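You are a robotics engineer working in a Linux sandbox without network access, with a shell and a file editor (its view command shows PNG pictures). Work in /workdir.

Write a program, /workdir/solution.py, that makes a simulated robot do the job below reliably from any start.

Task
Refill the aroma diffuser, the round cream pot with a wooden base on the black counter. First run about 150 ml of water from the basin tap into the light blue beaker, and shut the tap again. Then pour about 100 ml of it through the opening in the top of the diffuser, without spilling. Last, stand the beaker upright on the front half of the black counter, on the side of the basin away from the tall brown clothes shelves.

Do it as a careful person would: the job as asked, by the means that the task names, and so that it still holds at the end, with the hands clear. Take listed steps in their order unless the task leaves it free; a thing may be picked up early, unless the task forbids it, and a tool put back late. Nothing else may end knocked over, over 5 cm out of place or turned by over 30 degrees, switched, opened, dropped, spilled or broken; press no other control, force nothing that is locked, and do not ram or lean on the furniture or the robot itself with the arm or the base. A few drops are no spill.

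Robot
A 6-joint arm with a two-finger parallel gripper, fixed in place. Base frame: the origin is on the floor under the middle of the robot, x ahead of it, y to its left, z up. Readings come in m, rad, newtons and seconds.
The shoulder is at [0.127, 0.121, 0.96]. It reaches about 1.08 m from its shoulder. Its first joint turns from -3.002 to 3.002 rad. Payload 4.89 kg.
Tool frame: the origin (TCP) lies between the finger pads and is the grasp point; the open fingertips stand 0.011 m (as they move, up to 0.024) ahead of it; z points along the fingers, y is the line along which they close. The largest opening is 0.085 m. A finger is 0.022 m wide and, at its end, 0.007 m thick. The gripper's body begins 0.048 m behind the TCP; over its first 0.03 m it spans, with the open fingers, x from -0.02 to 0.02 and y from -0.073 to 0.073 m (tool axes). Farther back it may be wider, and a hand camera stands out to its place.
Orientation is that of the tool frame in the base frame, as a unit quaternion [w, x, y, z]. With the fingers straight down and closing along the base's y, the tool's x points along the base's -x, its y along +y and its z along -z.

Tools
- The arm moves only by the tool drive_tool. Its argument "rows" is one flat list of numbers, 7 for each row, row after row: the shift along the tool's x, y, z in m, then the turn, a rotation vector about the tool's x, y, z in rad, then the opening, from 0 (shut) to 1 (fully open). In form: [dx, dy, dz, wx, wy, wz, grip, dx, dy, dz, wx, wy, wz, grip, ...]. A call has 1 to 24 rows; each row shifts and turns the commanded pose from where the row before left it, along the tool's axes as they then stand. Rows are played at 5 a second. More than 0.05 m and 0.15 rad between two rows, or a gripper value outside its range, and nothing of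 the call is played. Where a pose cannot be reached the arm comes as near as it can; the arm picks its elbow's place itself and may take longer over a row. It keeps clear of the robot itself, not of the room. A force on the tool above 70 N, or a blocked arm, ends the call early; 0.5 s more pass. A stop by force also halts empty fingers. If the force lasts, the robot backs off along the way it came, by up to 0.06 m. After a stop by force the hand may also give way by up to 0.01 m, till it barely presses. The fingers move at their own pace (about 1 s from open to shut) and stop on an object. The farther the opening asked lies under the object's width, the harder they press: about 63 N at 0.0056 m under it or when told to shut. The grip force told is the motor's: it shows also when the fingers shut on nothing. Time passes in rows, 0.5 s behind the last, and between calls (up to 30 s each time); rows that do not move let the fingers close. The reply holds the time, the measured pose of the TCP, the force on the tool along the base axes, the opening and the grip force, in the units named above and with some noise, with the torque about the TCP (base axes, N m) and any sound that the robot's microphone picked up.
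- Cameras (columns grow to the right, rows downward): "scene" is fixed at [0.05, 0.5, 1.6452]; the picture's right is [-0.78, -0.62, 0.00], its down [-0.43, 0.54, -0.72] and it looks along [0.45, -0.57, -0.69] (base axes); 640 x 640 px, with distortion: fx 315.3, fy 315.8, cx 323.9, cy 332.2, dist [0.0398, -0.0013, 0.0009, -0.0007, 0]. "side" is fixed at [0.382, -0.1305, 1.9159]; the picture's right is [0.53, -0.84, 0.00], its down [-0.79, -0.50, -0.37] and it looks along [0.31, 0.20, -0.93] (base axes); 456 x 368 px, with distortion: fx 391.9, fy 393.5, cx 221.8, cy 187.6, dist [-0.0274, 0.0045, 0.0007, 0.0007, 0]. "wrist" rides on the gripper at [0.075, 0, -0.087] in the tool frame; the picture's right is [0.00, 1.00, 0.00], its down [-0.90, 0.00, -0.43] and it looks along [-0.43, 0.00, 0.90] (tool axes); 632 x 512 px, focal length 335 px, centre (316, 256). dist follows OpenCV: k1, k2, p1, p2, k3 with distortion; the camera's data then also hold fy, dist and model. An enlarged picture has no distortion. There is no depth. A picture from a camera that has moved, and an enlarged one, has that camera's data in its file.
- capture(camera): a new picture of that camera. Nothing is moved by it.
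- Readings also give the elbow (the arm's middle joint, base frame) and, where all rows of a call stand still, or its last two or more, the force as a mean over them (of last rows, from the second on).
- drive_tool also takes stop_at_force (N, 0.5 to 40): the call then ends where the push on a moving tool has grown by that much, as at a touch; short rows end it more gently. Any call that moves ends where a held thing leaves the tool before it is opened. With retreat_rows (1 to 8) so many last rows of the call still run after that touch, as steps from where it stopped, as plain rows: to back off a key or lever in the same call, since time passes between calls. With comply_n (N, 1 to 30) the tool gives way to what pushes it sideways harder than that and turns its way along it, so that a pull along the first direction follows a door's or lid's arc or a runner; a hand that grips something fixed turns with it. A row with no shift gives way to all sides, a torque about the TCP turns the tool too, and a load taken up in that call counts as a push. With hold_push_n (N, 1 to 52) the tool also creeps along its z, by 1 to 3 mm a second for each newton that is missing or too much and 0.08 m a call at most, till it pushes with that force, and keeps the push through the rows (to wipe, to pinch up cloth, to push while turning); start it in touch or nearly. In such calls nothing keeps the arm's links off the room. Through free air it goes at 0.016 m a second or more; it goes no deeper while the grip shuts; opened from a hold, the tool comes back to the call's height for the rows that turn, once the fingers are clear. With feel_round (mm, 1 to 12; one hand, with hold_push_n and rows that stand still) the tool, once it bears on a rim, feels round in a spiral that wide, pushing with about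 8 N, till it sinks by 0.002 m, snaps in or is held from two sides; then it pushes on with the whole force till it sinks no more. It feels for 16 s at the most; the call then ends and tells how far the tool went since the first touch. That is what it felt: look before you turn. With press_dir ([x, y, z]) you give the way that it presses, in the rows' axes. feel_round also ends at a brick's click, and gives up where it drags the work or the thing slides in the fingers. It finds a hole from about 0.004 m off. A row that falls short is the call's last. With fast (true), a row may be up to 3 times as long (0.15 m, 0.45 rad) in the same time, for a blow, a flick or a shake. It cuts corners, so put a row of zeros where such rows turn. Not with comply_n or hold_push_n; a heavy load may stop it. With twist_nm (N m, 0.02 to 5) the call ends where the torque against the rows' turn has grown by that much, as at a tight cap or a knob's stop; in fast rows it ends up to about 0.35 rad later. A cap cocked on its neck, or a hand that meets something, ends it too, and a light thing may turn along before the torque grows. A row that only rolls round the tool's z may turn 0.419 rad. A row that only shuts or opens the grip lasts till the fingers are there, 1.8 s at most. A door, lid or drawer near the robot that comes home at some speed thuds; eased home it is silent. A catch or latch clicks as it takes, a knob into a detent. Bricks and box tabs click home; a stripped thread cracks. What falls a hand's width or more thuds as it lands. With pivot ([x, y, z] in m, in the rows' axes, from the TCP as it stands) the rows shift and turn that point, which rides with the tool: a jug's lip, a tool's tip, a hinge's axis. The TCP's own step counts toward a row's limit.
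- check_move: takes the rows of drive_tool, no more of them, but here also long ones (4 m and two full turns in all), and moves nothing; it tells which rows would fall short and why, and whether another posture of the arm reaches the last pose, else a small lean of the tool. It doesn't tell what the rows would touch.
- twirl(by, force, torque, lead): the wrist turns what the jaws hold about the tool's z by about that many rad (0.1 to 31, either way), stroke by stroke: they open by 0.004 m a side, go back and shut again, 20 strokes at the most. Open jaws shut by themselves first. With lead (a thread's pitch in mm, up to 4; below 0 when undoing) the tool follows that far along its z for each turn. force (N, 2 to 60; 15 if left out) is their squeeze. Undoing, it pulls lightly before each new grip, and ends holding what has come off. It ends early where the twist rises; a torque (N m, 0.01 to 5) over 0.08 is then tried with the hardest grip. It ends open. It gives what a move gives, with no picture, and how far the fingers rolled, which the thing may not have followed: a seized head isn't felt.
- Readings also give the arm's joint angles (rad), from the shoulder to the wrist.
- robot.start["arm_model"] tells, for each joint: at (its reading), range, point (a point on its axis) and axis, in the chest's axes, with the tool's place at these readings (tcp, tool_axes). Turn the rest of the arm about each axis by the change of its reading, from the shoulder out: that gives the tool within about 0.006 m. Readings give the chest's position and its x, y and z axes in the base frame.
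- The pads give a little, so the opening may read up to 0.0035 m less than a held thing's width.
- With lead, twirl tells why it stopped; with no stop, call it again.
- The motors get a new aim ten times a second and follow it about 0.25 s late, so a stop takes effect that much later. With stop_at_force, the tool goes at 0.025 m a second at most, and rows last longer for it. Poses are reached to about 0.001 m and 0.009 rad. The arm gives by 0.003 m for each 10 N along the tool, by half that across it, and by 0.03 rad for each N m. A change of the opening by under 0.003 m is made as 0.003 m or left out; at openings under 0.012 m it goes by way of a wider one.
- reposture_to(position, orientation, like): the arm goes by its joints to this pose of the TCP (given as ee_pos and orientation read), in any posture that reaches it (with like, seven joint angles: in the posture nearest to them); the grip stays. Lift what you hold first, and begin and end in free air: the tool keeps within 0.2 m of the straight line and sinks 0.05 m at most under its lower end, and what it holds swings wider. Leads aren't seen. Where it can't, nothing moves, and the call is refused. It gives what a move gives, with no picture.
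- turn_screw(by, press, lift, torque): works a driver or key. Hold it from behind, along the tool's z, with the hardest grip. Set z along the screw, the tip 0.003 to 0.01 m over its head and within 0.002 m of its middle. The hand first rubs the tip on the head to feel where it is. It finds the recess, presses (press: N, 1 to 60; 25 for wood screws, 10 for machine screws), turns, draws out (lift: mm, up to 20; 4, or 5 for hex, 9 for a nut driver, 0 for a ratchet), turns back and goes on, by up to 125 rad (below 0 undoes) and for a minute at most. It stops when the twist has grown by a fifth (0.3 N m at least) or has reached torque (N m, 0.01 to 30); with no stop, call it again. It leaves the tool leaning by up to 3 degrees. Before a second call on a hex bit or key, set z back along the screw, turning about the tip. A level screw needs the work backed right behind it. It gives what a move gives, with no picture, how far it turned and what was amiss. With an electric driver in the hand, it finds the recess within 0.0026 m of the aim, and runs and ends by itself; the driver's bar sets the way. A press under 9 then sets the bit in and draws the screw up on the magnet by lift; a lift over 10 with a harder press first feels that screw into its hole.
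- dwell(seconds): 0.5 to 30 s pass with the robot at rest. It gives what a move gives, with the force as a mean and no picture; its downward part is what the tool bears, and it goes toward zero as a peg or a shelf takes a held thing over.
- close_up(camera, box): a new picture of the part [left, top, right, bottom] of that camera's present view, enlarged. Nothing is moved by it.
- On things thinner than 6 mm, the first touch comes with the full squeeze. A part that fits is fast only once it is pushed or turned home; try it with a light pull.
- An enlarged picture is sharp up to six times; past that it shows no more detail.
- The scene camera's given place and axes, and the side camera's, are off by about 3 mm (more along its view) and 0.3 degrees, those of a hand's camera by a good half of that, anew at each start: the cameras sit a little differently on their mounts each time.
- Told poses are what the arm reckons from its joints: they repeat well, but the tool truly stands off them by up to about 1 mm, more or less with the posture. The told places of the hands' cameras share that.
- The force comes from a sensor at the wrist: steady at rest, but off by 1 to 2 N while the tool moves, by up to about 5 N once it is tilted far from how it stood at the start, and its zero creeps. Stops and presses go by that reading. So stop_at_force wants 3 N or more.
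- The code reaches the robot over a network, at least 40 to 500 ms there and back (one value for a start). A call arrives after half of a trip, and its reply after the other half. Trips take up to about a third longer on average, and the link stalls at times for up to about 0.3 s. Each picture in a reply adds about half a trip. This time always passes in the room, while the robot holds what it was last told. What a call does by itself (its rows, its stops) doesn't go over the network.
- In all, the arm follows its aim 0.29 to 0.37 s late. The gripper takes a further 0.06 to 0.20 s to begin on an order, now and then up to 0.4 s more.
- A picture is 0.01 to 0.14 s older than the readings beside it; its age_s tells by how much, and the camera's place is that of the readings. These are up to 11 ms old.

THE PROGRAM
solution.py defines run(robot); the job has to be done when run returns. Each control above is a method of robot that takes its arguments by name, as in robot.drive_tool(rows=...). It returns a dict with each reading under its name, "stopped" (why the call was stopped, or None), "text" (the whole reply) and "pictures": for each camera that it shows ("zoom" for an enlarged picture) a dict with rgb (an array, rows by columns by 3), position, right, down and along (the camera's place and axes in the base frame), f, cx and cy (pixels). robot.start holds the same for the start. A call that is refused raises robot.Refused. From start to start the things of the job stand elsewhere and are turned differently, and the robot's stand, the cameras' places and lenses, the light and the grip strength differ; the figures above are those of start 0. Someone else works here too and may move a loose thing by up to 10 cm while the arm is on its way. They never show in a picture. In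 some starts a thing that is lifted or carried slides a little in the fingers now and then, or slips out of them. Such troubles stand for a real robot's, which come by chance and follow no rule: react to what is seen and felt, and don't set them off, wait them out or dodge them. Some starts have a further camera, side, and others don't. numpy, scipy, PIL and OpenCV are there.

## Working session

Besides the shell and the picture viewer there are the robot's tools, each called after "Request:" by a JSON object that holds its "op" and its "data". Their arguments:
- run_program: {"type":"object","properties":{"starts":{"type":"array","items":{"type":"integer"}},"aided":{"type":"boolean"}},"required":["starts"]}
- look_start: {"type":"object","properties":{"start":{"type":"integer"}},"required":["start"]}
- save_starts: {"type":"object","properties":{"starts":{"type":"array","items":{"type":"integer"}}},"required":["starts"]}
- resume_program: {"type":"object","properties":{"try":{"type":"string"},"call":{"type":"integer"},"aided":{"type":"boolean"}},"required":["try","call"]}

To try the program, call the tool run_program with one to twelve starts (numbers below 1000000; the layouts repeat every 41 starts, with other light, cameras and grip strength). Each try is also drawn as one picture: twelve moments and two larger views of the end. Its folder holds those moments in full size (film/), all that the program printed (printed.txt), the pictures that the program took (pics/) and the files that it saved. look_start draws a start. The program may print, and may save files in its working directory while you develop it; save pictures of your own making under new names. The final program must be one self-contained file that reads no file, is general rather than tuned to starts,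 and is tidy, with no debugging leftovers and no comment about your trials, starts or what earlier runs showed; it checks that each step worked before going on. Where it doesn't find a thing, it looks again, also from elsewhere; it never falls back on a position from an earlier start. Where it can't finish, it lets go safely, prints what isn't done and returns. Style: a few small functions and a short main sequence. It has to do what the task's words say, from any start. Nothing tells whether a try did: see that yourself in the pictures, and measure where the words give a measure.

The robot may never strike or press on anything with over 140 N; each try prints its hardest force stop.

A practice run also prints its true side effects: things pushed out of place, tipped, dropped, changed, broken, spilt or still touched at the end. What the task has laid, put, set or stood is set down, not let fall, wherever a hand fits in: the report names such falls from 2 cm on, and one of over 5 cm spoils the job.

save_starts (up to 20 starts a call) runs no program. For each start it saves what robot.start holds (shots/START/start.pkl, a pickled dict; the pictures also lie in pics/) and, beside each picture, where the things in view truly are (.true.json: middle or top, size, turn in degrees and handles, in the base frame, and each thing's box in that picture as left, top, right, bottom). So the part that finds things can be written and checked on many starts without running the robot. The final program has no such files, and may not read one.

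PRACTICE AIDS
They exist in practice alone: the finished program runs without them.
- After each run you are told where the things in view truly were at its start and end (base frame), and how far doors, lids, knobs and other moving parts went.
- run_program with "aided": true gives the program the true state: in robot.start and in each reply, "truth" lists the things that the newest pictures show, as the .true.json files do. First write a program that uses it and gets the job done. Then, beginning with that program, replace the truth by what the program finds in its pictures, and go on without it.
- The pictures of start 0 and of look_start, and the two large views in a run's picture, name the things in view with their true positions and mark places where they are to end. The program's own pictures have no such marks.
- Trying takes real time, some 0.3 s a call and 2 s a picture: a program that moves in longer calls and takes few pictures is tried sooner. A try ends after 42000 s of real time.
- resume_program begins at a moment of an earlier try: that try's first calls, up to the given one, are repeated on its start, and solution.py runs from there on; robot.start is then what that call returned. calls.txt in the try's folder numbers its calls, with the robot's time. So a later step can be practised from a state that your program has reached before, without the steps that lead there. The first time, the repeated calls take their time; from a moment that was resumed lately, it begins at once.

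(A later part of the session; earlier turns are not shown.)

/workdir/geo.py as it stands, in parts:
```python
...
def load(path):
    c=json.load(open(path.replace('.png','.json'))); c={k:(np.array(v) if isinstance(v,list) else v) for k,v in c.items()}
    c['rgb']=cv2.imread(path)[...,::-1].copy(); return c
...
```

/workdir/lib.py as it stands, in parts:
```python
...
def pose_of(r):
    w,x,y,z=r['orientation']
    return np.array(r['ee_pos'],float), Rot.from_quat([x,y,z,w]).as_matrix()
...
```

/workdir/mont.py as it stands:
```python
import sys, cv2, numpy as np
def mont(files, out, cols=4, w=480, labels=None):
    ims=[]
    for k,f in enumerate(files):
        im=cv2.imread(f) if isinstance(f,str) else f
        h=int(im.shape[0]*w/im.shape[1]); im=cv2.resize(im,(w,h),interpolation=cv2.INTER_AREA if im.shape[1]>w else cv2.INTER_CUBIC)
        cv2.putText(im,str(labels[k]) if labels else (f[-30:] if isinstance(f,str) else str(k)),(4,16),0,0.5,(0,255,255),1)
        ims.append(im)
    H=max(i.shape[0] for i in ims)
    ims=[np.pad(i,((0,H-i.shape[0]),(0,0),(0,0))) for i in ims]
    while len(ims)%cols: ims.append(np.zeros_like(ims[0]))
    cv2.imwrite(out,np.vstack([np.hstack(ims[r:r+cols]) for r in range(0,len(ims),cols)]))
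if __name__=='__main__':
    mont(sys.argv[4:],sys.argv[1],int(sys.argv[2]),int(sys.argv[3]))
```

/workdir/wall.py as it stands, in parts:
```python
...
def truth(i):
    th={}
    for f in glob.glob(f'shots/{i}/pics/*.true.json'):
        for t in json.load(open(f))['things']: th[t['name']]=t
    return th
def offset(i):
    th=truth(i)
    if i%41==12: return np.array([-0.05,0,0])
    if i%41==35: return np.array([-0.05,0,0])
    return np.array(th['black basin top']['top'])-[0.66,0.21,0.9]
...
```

View /workdir/view/a.png

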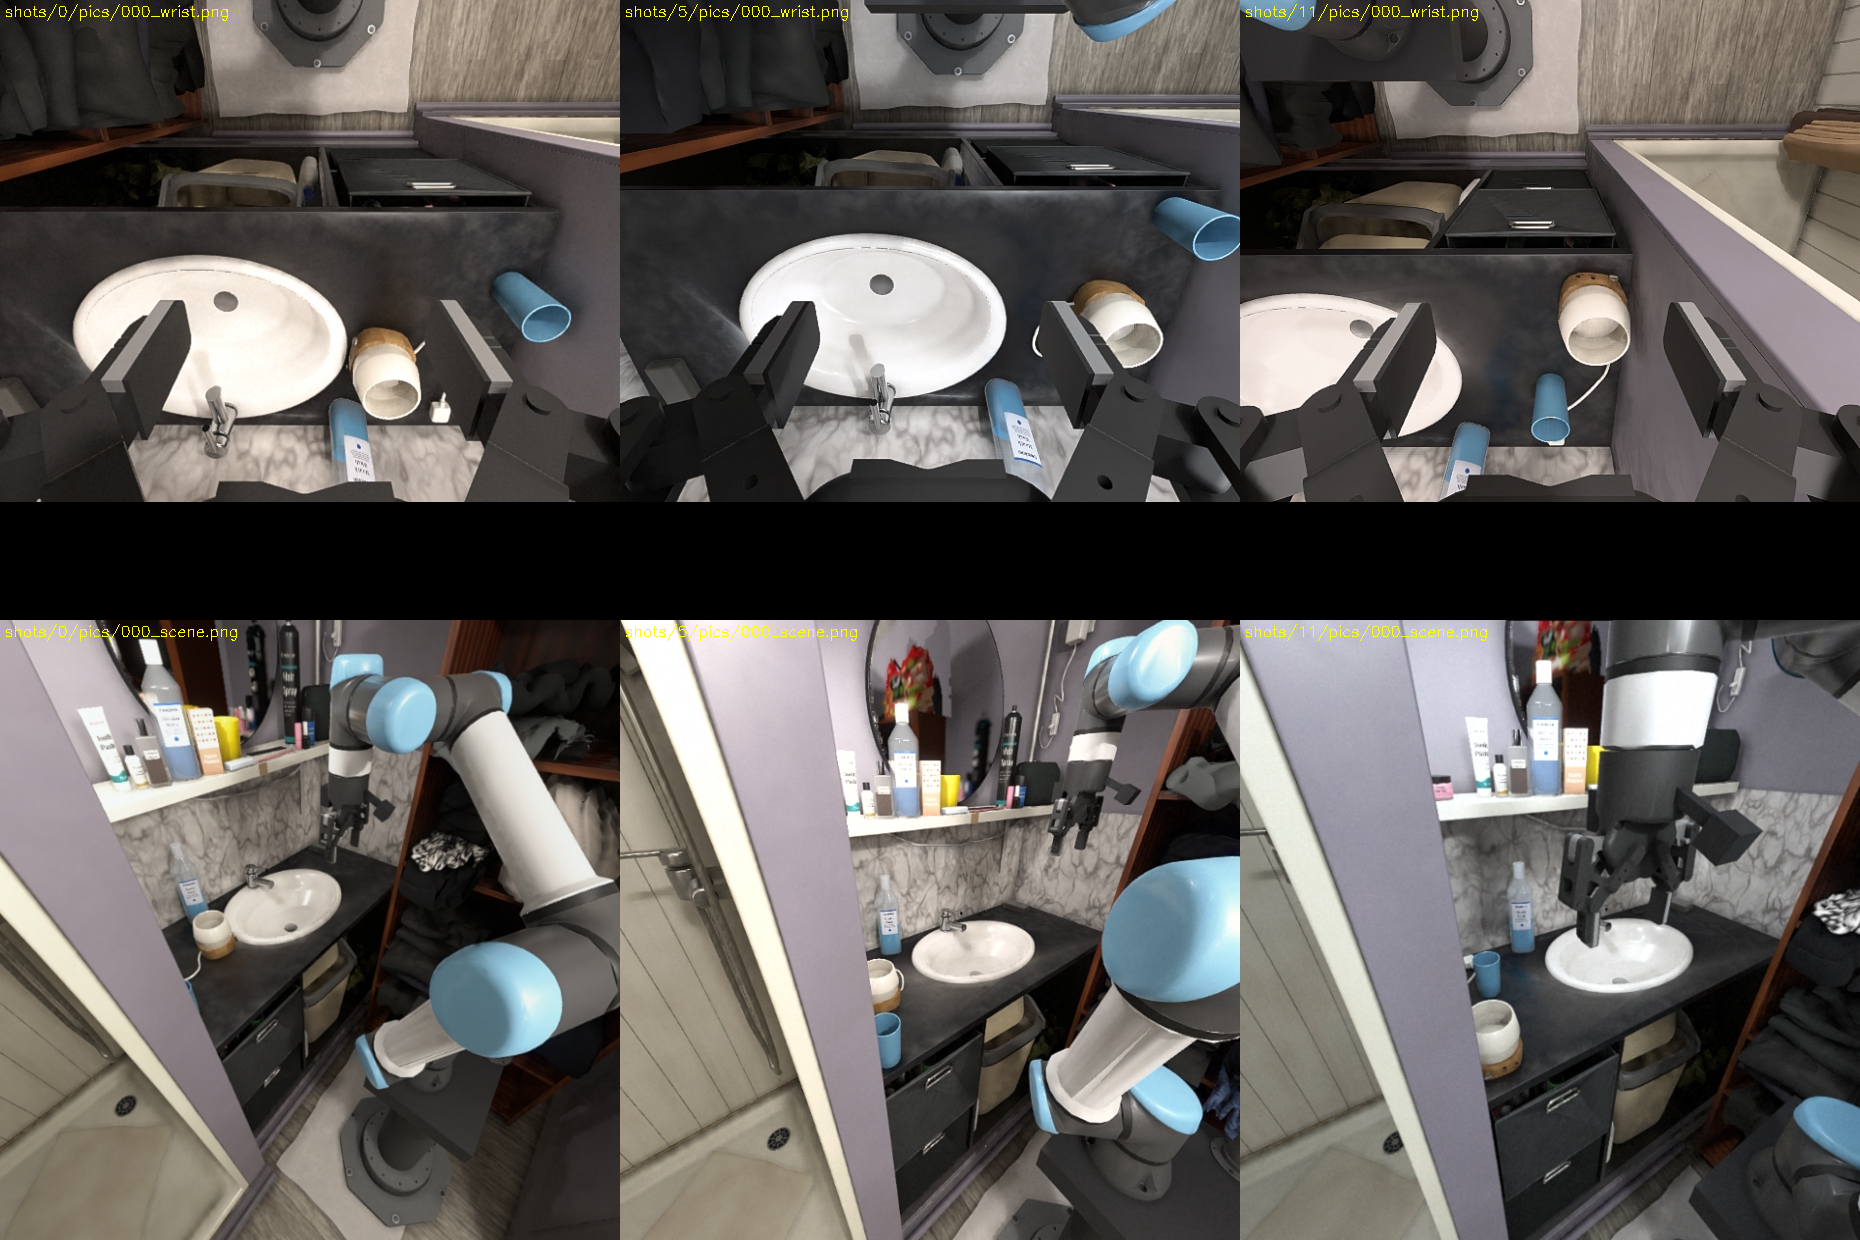

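View /workdir/view/b.png

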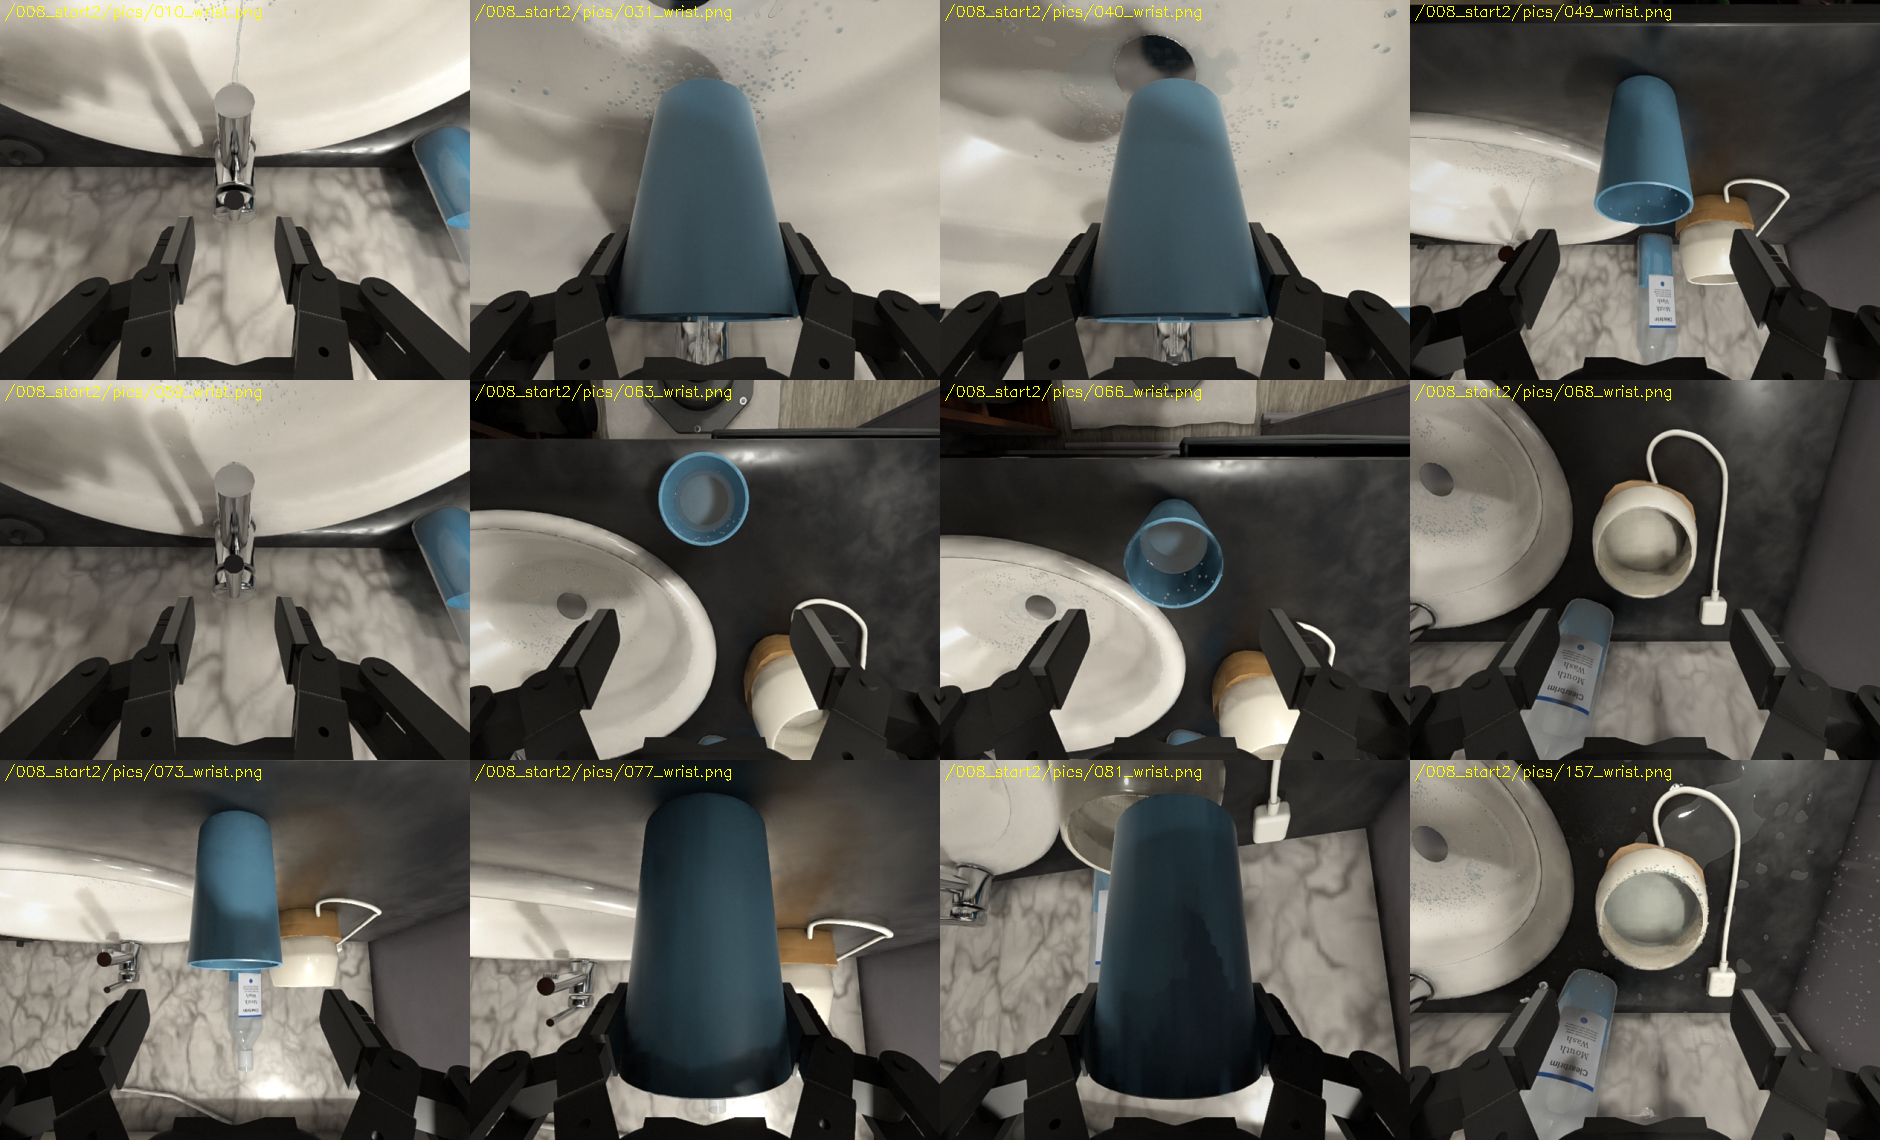

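```bash
cd /workdir && python3 - <<'E'
import pickle,numpy as np
from wall import *
from lib import pose_of
for i in list(range(0,44,3))+[82,123]:
    s=pickle.load(open(f'shots/{i}/start.pkl','rb')); p,R=pose_of(s); w=s['pictures']['wrist']
    th=truth(i)
    print(i,np.round(p,3),np.round(R[:,0],2),'cam',np.round(R.T@(w['position']-p),4),np.round(R.T@np.array(w['along']),3),w['rgb'].shape,w['f'],w['cx'],w['cy'],w.get('dist'),th['water beaker']['size'],th['aroma diffuser']['size'],offset(i)[:2])
print(w.keys())
P=np.array([pose_of(pickle.load(open(f'shots/{i}/start.pkl','rb')))[0]-offset(i) for i in range(41)]); print(P.min(0),P.max(0))
P=np.array([pose_of(pickle.load(open(f'shots/{i}/start.pkl','rb')))[0] for i in range(41)]); print(P.min(0),P.max(0))
E
ls runs/*/pics | grep -c png; ls runs/005_start10/pics runs/011_start2/pics runs/004_start0/pics | grep png
```

```text
0 [ 0.387 -0.028  1.333] [-1.  0.  0.] cam [ 0.0752 -0.0009 -0.0863] [-0.43   0.     0.903] (512, 632, 3) 334.6 316.0 256.0 None [0.072, 0.07, 0.11] [0.119, 0.117, 0.12] [0. 0.]
3 [0.347 0.175 1.358] [-1.  0. -0.] cam [ 0.0757 -0.0004 -0.0866] [-0.431  0.001  0.902] (512, 632, 3) 334.6 316.0 256.0 None [0.072, 0.07, 0.11] [0.119, 0.117, 0.12] [-0.05  0.  ]
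6 [ 0.376 -0.098  1.35 ] [-1.  0.  0.] cam [ 0.0749 -0.001  -0.0866] [-0.43  -0.001  0.903] (512, 632, 3) 334.6 316.0 256.0 None [0.072, 0.07, 0.11] [0.119, 0.117, 0.12] [-0.05  0.05]
9 [0.387 0.03  1.308] [-1.  0. -0.] cam [ 0.0741 -0.0001 -0.0866] [-0.43   0.     0.903] (512, 632, 3) 334.6 316.0 256.0 None [0.072, 0.07, 0.11] [0.119, 0.117, 0.12] [-0.1  -0.05]
12 [ 0.434 -0.012  1.306] [-1.  0.  0.] cam [ 0.0742  0.0006 -0.0863] [-0.429 -0.001  0.903] (512, 632, 3) 334.6 316.0 256.0 None [0.072, 0.07, 0.11] [0.119, 0.117, 0.12] [-0.05  0.  ]
15 [ 0.443 -0.17   1.26 ] [-1.  0.  0.] cam [ 0.0742  0.0004 -0.0866] [-0.432 -0.     0.902] (512, 632, 3) 334.6 316.0 256.0 None [0.072, 0.07, 0.11] [0.119, 0.117, 0.12] [-0.05  0.  ]
18 [0.346 0.176 1.341] [-1.  0. -0.] cam [ 0.0743 -0.001  -0.0865] [-0.432  0.001  0.902] (512, 632, 3) 334.6 316.0 256.0 None [0.072, 0.07, 0.11] [0.119, 0.117, 0.12] [0. 0.]
21 [0.434 0.097 1.316] [-1.  0.  0.] cam [ 0.0745  0.001  -0.0863] [-0.431 -0.     0.902] (512, 632, 3) 334.6 316.0 256.0 None [0.072, 0.07, 0.11] [0.119, 0.117, 0.12] [-0.1  0. ]
24 [0.388 0.013 1.298] [-1. -0.  0.] cam [ 0.0745 -0.0004 -0.0868] [-0.431  0.001  0.903] (512, 632, 3) 334.6 316.0 256.0 None [0.072, 0.07, 0.11] [0.119, 0.117, 0.12] [0. 0.]
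27 [ 0.36  -0.145  1.301] [-1.  0.  0.] cam [ 0.0757  0.0009 -0.0865] [-0.43   0.001  0.903] (512, 632, 3) 334.6 316.0 256.0 None [0.072, 0.07, 0.11] [0.119, 0.117, 0.12] [-0.1  0. ]
30 [ 0.343 -0.181  1.284] [-1.  0.  0.] cam [ 0.0743 -0.0005 -0.0863] [-0.431  0.001  0.902] (512, 632, 3) 334.6 316.0 256.0 None [0.072, 0.07, 0.11] [0.119, 0.117, 0.12] [-0.05  0.  ]
33 [ 0.283 -0.265  1.359] [-1. -0.  0.] cam [ 0.0758  0.0007 -0.0866] [-0.431 -0.002  0.902] (512, 632, 3) 334.6 316.0 256.0 None [0.072, 0.07, 0.11] [0.119, 0.117, 0.12] [-0.05  0.  ]
36 [ 0.431 -0.197  1.258] [-1.  0.  0.] cam [ 0.0742 -0.0005 -0.0867] [-0.432  0.001  0.902] (512, 632, 3) 334.6 316.0 256.0 None [0.072, 0.07, 0.11] [0.119, 0.117, 0.12] [0.   0.05]
39 [0.298 0.249 1.32 ] [-1.  0.  0.] cam [ 0.076  -0.0002 -0.0864] [-0.431 -0.001  0.902] (512, 632, 3) 334.6 316.0 256.0 None [0.072, 0.07, 0.11] [0.119, 0.117, 0.12] [-0.05  0.05]
42 [0.389 0.006 1.334] [-1.  0.  0.] cam [ 0.0759 -0.0009 -0.0862] [-0.432 -0.001  0.902] (512, 632, 3) 334.6 316.0 256.0 None [0.072, 0.07, 0.11] [0.119, 0.117, 0.12] [-0.1  0. ]
82 [ 0.47  -0.091  1.288] [-1.  0.  0.] cam [ 0.0742 -0.0009 -0.0864] [-0.43  -0.     0.903] (512, 632, 3) 334.6 316.0 256.0 None [0.072, 0.07, 0.11] [0.119, 0.117, 0.12] [0. 0.]
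123 [ 0.35  -0.168  1.324] [-1.  0. -0.] cam [ 0.0763 -0.0006 -0.0865] [-0.43   0.002  0.903] (512, 632, 3) 334.6 316.0 256.0 None [0.072, 0.07, 0.11] [0.119, 0.117, 0.12] [0. 0.]
dict_keys(['position', 'right', 'down', 'along', 'f', 'cx', 'cy', 'age_s', 'rgb'])
[ 0.3076 -0.29    1.2308] [0.546  0.315  1.3591]
[ 0.2576 -0.29    1.2308] [0.4744 0.2894 1.3591]
120
000_scene.png
000_side.png
000_wrist.png
002_wrist.png
004_wrist.png
007_wrist.png
009_wrist.png
011_wrist.png
012_zoom.png
013_zoom.png
014_scene.png
015_side.png
000_scene.png
000_side.png
000_wrist.png
004_zoom.png
009_zoom.png
015_zoom.png
020_zoom.png
025_zoom.png
030_zoom.png
031_scene.png
086_wrist.png
089_wrist.png
090_zoom.png
```

```bash
mkdir -p /workdir/src && cd /workdir && cat > src/vis0.py <<'E'
import itertools, numpy as np, cv2
UP=np.array([0,0,1.])
def unit(v): return v/np.linalg.norm(v,axis=-1,keepdims=True)
def lathe(profile):
    a=np.linspace(0,2*np.pi,48,endpoint=False)
    return np.concatenate([np.column_stack([r*np.cos(a),r*np.sin(a),0*a+z]) for r,z in profile])
class View:
    def __init__(s,pic,origin):
        s.eye=np.array(pic['position'])-origin; s.axes=np.array([pic['right'],pic['down'],pic['along']]); s.f=pic['f']; s.centre=np.array([pic['cx'],pic['cy']])-0.5
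        logs=np.log(cv2.GaussianBlur(pic['rgb'].astype(np.float32),(0,0),0.8)+8)
        s.bright=logs.mean(2); s.blue=3*(logs[...,1:].mean(2)-logs[...,0])
        y,x=(np.indices(s.bright.shape)-s.centre[::-1,None,None])/s.f
        s.open=(~((y>0.115)&(abs(x)>0.3)|(y>0.66))).astype(np.float32); s.rgb=pic['rgb']
    def project(s,P):
        Q=(P-s.eye)@s.axes.T
        return s.centre+s.f*Q[...,:2]/np.maximum(Q[...,2:],0.02)
    def outline(s,P):
        hull=cv2.convexHull(s.project(P).astype(np.float32))[:,0]; hull=np.vstack([hull,hull[:1]])
        run=np.r_[0,np.cumsum(np.linalg.norm(np.diff(hull,axis=0),axis=1))]
        at=np.linspace(0,run[-1],120,endpoint=False)
        px=np.column_stack([np.interp(at,run,hull[:,k]) for k in (0,1)])
        return px,unit(np.roll(px,-1,0)-np.roll(px,1,0))[:,::-1]*[1,-1]
    def edges(s,im,P,slack):
        px,n=s.outline(P)
        gap=max(1.5,slack*s.f/np.linalg.norm(P[0]-s.eye))
        pts=np.stack([px-gap*n,px+gap*n])
        inner,outer=sample(im,pts); seen=sample(s.open,pts).min(0)>0.99
        return np.tanh((inner-outer)/0.5)[seen].sum()/max(seen.sum(),40),seen.mean()
def sample(im,px):
    return ndimage.map_coordinates(im,[px[...,1],px[...,0]],order=1)
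from scipy import ndimage
def climb(score,x,step):
    moves=np.array(list(itertools.product((0,-1,1),repeat=len(x))))
    while step>0.0002:
        k=np.argmax([score(x+step*m,0.6*step) for m in moves])
        x=x+step*moves[k]
        if k==0: step/=2
    return x
def locate(view,im,body,lo,hi,step=0.016,ok=None):
    score=lambda xy,slack:view.edges(im,body+[*xy,0],slack)[0]
    grid=np.mgrid[lo[0]:hi[0]+1e-6:step,lo[1]:hi[1]+1e-6:step].reshape(2,-1).T
    if ok is not None: grid=grid[ok(grid)]
    best=np.argsort([-score(g,0.6*step) for g in grid])[:4]
    fits=[climb(score,grid[k],step/2) for k in best]
    xy=max(fits,key=lambda xy:score(xy,0.002))
    return xy,view.edges(im,body+[*xy,0],0.002)
E
cat > t1.py <<'E'
import sys,time; sys.path.insert(0,'src')
from vis0 import *
from wall import truth,offset
from geo import load
B0=np.array([0.767,-0.222,0])
BEAKER=lathe([(0.0295,0.902),(0.0353,1.01)])
DIFF=lathe([(0.054,0.9),(0.059,0.92),(0.059,0.945),(0.057,0.975),(0.0485,1.02)])
BASIN=lathe([(1,0.91)])*[0.205,0.25,1]
for i in range(41):
    pic=load(f'shots/{i}/pics/000_wrist.png'); o=offset(i)+B0; th=truth(i)
    v=View(pic,o); t=time.time()
    s=f'{i:2d} '
    xy,q=locate(v,v.bright,BASIN,(-.15,-.15),(.15,.15),0.03); s+=f'basin {np.round(xy*1000,1)} {np.round(q,2)}'
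    for nm,im,body in (('water beaker',v.blue,BEAKER),('aroma diffuser',v.bright,DIFF)):
        xy,q=locate(v,im,body,(-.26,.2),(.12,.59))
        T=(np.array(th[nm]['centre'])-o)[:2]
        s+=f' | {nm[6:9]} {np.round((xy-T)*1000,1)} {np.round(q,2)} true {np.round(v.edges(im,body+[*T,0],0.002),2)}'
    print(s,round(time.time()-t,1))
E
python3 t1.py
```

```text
 0 basin [ 0.7 17.1] [0.82 0.68] | bea [-7.3  2. ] [0.79 0.28] true [0.41 0.23] | dif [-0.8 -1.5] [0.72 0.7 ] true [0.67 0.7 ] 1.0
 1 basin [ 0.9 13.6] [0.76 0.78] | bea [-5.3 -5.2] [0.87 0.42] true [0.68 0.4 ] | dif [-127.8   42.3] [0.31 0.31] true [0. 0.] 0.9
 2 basin [ 4.2 12.7] [0.72 0.68] | bea [-4.3 -3.2] [0.91 0.38] true [0.69 0.35] | dif [-153.5   71.3] [0.46 0.31] true [0. 0.] 1.0
 3 basin [ 0.2 21.1] [0.8  0.57] | bea [-4.5  0. ] [0.86 1.  ] true [0.72 1.  ] | dif [-2.5  0.5] [0.7 1. ] true [0.67 1.  ] 0.8
 4 basin [-0.7 17.8] [0.77 0.73] | bea [-7.3 -2.5] [0.87 0.87] true [0.74 0.81] | dif [-3.5 -3.5] [0.65 0.53] true [0.53 0.52] 0.8
 5 basin [ 4.2 15. ] [0.78 0.78] | bea [-1.8 -4.2] [0.86 0.87] true [0.76 0.84] | dif [-3.3 -4. ] [0.44 0.18] true [0.3  0.15] 0.8
 6 basin [ 4.  15.2] [0.7  0.79] | bea [-6.2 -3.7] [0.87 0.69] true [0.68 0.66] | dif [-123.   132.5] [0.39 0.44] true [0. 0.] 0.8
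 7 basin [  3.8 -12.2] [0.63 0.71] | bea [  -4.5 -233.7] [0.12 0.68] true [0. 0.] | dif [ -2.  -11.3] [0.26 0.09] true [0.17 0.07] 0.6
 8 basin [-81.6 105.2] [0.27 0.31] | bea [-5.  0.] [0.82 1.  ] true [0.67 1.  ] | dif [ 0. -1.] [0.61 1.  ] true [0.58 1.  ] 0.4
 9 basin [ 4.5 18. ] [0.69 0.67] | bea [-2.5 -1.2] [0.83 1.  ] true [0.66 1.  ] | dif [0.5 2. ] [0.65 1.  ] true [0.55 1.  ] 0.4
10 basin [ 4.5 20.2] [0.81 0.57] | bea [-3.3 -3. ] [0.88 0.49] true [0.82 0.47] | dif [2. 0.] [0.71 1.  ] true [0.64 1.  ] 0.4
11 basin [-77.1 -23. ] [0.29 0.23] | bea [-0.3  0.3] [0.93 1.  ] true [0.93 1.  ] | dif [4.  0.8] [0.69 1.  ] true [0.49 1.  ] 0.4
12 basin [ 6.1 17.3] [0.76 0.72] | bea [-1.5 -3.2] [0.81 1.  ] true [0.77 1.  ] | dif [-2.   2.2] [0.55 0.81] true [0.49 0.79] 0.4
13 basin [5.6 9.8] [0.62 0.71] | bea [-3.5 -5. ] [0.8 1. ] true [0.68 0.93] | dif [-4.3 -4.5] [0.35 0.15] true [0.15 0.12] 0.4
14 basin [-1.2 20.4] [0.87 0.58] | bea [-5.5  0.8] [0.91 0.49] true [0.69 0.49] | dif [-3.   0.8] [0.74 1.  ] true [0.69 1.  ] 0.4
15 basin [ 7.3 11. ] [0.66 0.69] | bea [ 86.  -98.5] [0.47 0.34] true [0. 0.] | dif [-2. -4.] [0.71 0.39] true [0.62 0.38] 0.4
16 basin [ 6.1 17.3] [0.69 0.77] | bea [-2.  -2.3] [0.79 0.75] true [0.76 0.73] | dif [-147.  -104.5] [0.49 0.38] true [0. 0.] 0.4
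17 basin [ 1.2 21.1] [0.77 0.57] | bea [-7.  0.] [0.84 0.79] true [0.56 0.74] | dif [-3.5  3.5] [0.6 1. ] true [0.33 1.  ] 0.4
18 basin [ 3.8 19.5] [0.84 0.42] | bea [-0.5  1. ] [0.91 1.  ] true [0.9 1. ] | dif [ 3.8 -1.5] [0.62 0.74] true [0.41 0.73] 0.5
19 basin [-81.3 119.8] [0.26 0.26] | bea [-4.  -1.2] [0.94 1.  ] true [0.88 1.  ] | dif [ 8.5 -3. ] [0.53 0.82] true [0.38 0.85] 0.4
20 basin [ 4.2 17.3] [0.7  0.78] | bea [ 0.3 -5.7] [0.67 0.33] true [0.33 0.25] | dif [19.  27.2] [0.61 0.34] true [0.49 0.42] 0.4
21 basin [ 6.3 18.5] [0.8  0.59] | bea [-0.7 -1.5] [0.85 1.  ] true [0.74 1.  ] | dif [3.3 1.5] [0.63 1.  ] true [0.46 1.  ] 0.4
22 basin [ 4.2 10.3] [0.66 0.72] | bea [-3.8 -5.7] [0.43 0.16] true [0.25 0.13] | dif [-234.5  -44.5] [0.23 0.57] true [0. 0.] 0.4
23 basin [ 4.9 17.3] [0.75 0.72] | bea [ 0.2 -2.2] [0.8 1. ] true [0.72 1.  ] | dif [-2.2  0.2] [0.54 0.28] true [0.46 0.27] 0.4
24 basin [ 6.6 16.6] [0.89 0.62] | bea [-1.7 -2. ] [0.91 0.52] true [0.85 0.5 ] | dif [30.5 10.2] [0.73 0.29] true [0.4  0.32] 0.4
25 basin [ 6.8 25.8] [0.7  0.28] | bea [-2.3  1.8] [0.86 1.  ] true [0.8 1. ] | dif [4.5 1. ] [0.66 1.  ] true [0.47 1.  ] 0.4
26 basin [1.6 7. ] [0.68 0.67] | bea [-2. -6.] [0.64 0.24] true [0.37 0.21] | dif [-202.5  -75.7] [0.25 0.58] true [0. 0.] 0.4
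27 basin [ 6.6 18. ] [0.67 0.71] | bea [-1.   2.5] [0.87 0.43] true [0.74 0.45] | dif [-142.   30.] [0.26 0.37] true [0. 0.] 0.4
28 basin [-83.4 115.3] [0.41 0.42] | bea [-7.5  1. ] [0.86 1.  ] true [0.73 1.  ] | dif [-6.8  5. ] [0.83 0.42] true [0.57 0.4 ] 0.4
29 basin [ 4.  20.4] [0.89 0.4 ] | bea [ 0.3 -3.5] [0.84 1.  ] true [0.78 1.  ] | dif [ 205. -280.] [0.67 0.28] true [0.59 1.  ] 0.4
30 basin [ 2.6 12.2] [0.69 0.59] | bea [-3.  -0.7] [0.85 0.62] true [0.78 0.6 ] | dif [-129.3  -90.5] [0.34 0.39] true [0. 0.] 0.4
31 basin [ 3.5 15.9] [0.86 0.52] | bea [-3.8 -1. ] [0.82 1.  ] true [0.65 1.  ] | dif [  20.2 -321. ] [0.54 0.63] true [0.28 0.42] 0.4
32 basin [ 4.2 20.9] [0.95 0.42] | bea [-5.3  0.5] [0.72 1.  ] true [0.45 1.  ] | dif [ 172.5 -325.5] [0.54 0.53] true [0.21 1.  ] 0.4
33 basin [  1.6 -21.3] [0.6  0.68] | bea [ -5.5 -13. ] [0.87 0.33] true [0.34 0.28] | dif [-272.5  123.3] [0.33 0.33] true [0. 0.] 0.4
34 basin [-1.4 17.6] [0.88 0.7 ] | bea [-7.  -1.5] [0.89 0.68] true [0.67 0.66] | dif [-182.    27.5] [0.41 0.38] true [0. 0.] 0.4
35 basin [-32.1  86.2] [0.29 0.33] | bea [-4.3  0.8] [0.8 1. ] true [0.7 1. ] | dif [  47.8 -202. ] [0.59 0.33] true [0.3 1. ] 0.4
36 basin [5.6 5.2] [0.66 0.6 ] | bea [ -48.5 -248.8] [0.1  0.68] true [0. 0.] | dif [-254.5  -79.2] [0.29 0.41] true [0. 0.] 0.4
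37 basin [ 4.  16.6] [0.8  0.68] | bea [-3.8 -0.3] [0.86 1.  ] true [0.72 1.  ] | dif [90. -8.] [0.68 0.4 ] true [0.4  0.42] 0.4
38 basin [ 7.7 21.8] [0.51 0.66] | bea [ -66.  -237.8] [0.12 1.  ] true [0. 0.] | dif [-242.3   50.7] [0.25 0.51] true [0. 0.] 0.4
39 basin [ 2.3 22.5] [0.83 0.31] | bea [-2.   1.2] [0.84 1.  ] true [0.81 1.  ] | dif [ 121.7 -284. ] [0.63 0.39] true [0.48 1.  ] 0.4
40 basin [ 2.8 12.7] [0.72 0.68] | bea [-7.3 -6.3] [0.88 0.52] true [0.46 0.47] | dif [-99.2 -54.2] [0.42 0.38] true [0. 0.] 0.4
```

```bash
cd /workdir && cat > t2.py <<'E'
import sys,time; sys.path.insert(0,'src')
from vis0 import *
from wall import truth,offset
from geo import load
from scipy.optimize import minimize
from mont import mont
V=[(View(load(f'shots/{i}/pics/000_wrist.png'),offset(i)),truth(i),offset(i)) for i in range(41)]
R8=[View(load(f'runs/008_start2/pics/{n:03d}_wrist.png'),np.array([-.05,0,0])) for n in (49,63,66,68,73)]
def basin(x): return lathe([(1,x[4])])*[x[2],x[3],1]+[x[0],x[1],0]
x=np.array([.767,-.21,.205,.25,.91])
for slack in (0.012,0.006,0.003,0.001):
    r=minimize(lambda x:-sum(v.edges(v.bright,basin(x),slack)[0] for v in [a for a,_,_ in V]+R8[1:4]*4),x,method='Nelder-Mead',options=dict(initial_simplex=x+np.vstack([np.zeros(5),np.eye(5)*slack]),xatol=1e-4,fatol=1e-3)); x=r.x; print(slack,x.round(4),r.fun/53)
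X=x
def beak(x): return lathe([(x[0],x[1]),(x[2],x[3])])
items=[(v,np.array(th['water beaker']['centre'])*[1,1,0]-o) for v,th,o in V]+[(v,np.array([.56,.03,0])) for v in (R8[0],R8[1],R8[2],R8[4])]*4
x=np.array([.0295,.902,.0353,1.01])
for slack in (0.003,0.001):
    r=minimize(lambda x:-sum(v.edges(v.blue,beak(x)+c,slack)[0] for v,c in items),x,method='Nelder-Mead',options=dict(initial_simplex=x+np.vstack([np.zeros(4),np.eye(4)*slack]),xatol=1e-4,fatol=1e-3)); x=r.x; print(slack,x.round(4),r.fun/len(items))
XB=x
def dif(x): return lathe([(x[0],.903),(x[1],.92),(x[2],.945),(x[3],.975),(x[4],1.0),(x[5],1.02)])
items=[(v,np.array(th['aroma diffuser']['centre'])*[1,1,0]-o) for v,th,o in V]+[(v,np.array([.80,.147,0])) for v in (R8[0],R8[3],R8[4])]*4
x=np.array([.054,.059,.059,.057,.054,.0485])
for slack in (0.003,0.001):
    r=minimize(lambda x:-sum(v.edges(v.bright,dif(x)+c,slack)[0] for v,c in items),x,method='Nelder-Mead',options=dict(initial_simplex=x+np.vstack([np.zeros(6),np.eye(6)*slack]),xatol=1e-4,fatol=1e-3)); x=r.x; print(slack,x.round(4),r.fun/len(items))
XD=x
ims=[]
for v,B,D in [(V[i][0],np.array(V[i][1]['water beaker']['centre'])*[1,1,0]-V[i][2],np.array(V[i][1]['aroma diffuser']['centre'])*[1,1,0]-V[i][2]) for i in (3,17,32)]+[(v,np.array([.56,.03,0]),np.array([.8,.147,0])) for v in (R8[0],R8[2],R8[4])]:
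    im=cv2.resize(v.rgb[...,::-1],None,fx=2,fy=2,interpolation=cv2.INTER_CUBIC); im=(255*(im/255.)**0.7).astype(np.uint8)
    for P in (basin(X),beak(XB)+B,dif(XD)+D):
        for u in v.outline(P)[0][::2]: cv2.circle(im,(int((u[0]+.5)*2),int((u[1]+.5)*2)),1,(0,0,255),-1)
    ims.append(im[50:950,100:1100])
mont(ims,'view/a.png',3,660)
E
python3 t2.py
```

```text
0.012 [ 0.7753 -0.2231  0.2056  0.2698  0.9044] -0.8393770240188024
0.006 [ 0.7787 -0.2246  0.2101  0.2726  0.9015] -0.819620349110142
0.003 [ 0.7779 -0.2248  0.2091  0.2733  0.9018] -0.749909181201988
0.001 [ 0.778  -0.2249  0.2091  0.2734  0.902 ] -0.7469794317871
0.003 [0.0309 0.9005 0.0359 1.0114] -0.7446606001143224
0.001 [0.031  0.9018 0.0354 1.0118] -0.639675809849926
0.003 [0.0581 0.0584 0.0624 0.0561 0.055  0.0514] -0.4222056944272493
0.001 [0.058  0.0587 0.0627 0.0564 0.055  0.0513] -0.40100310540216993
```

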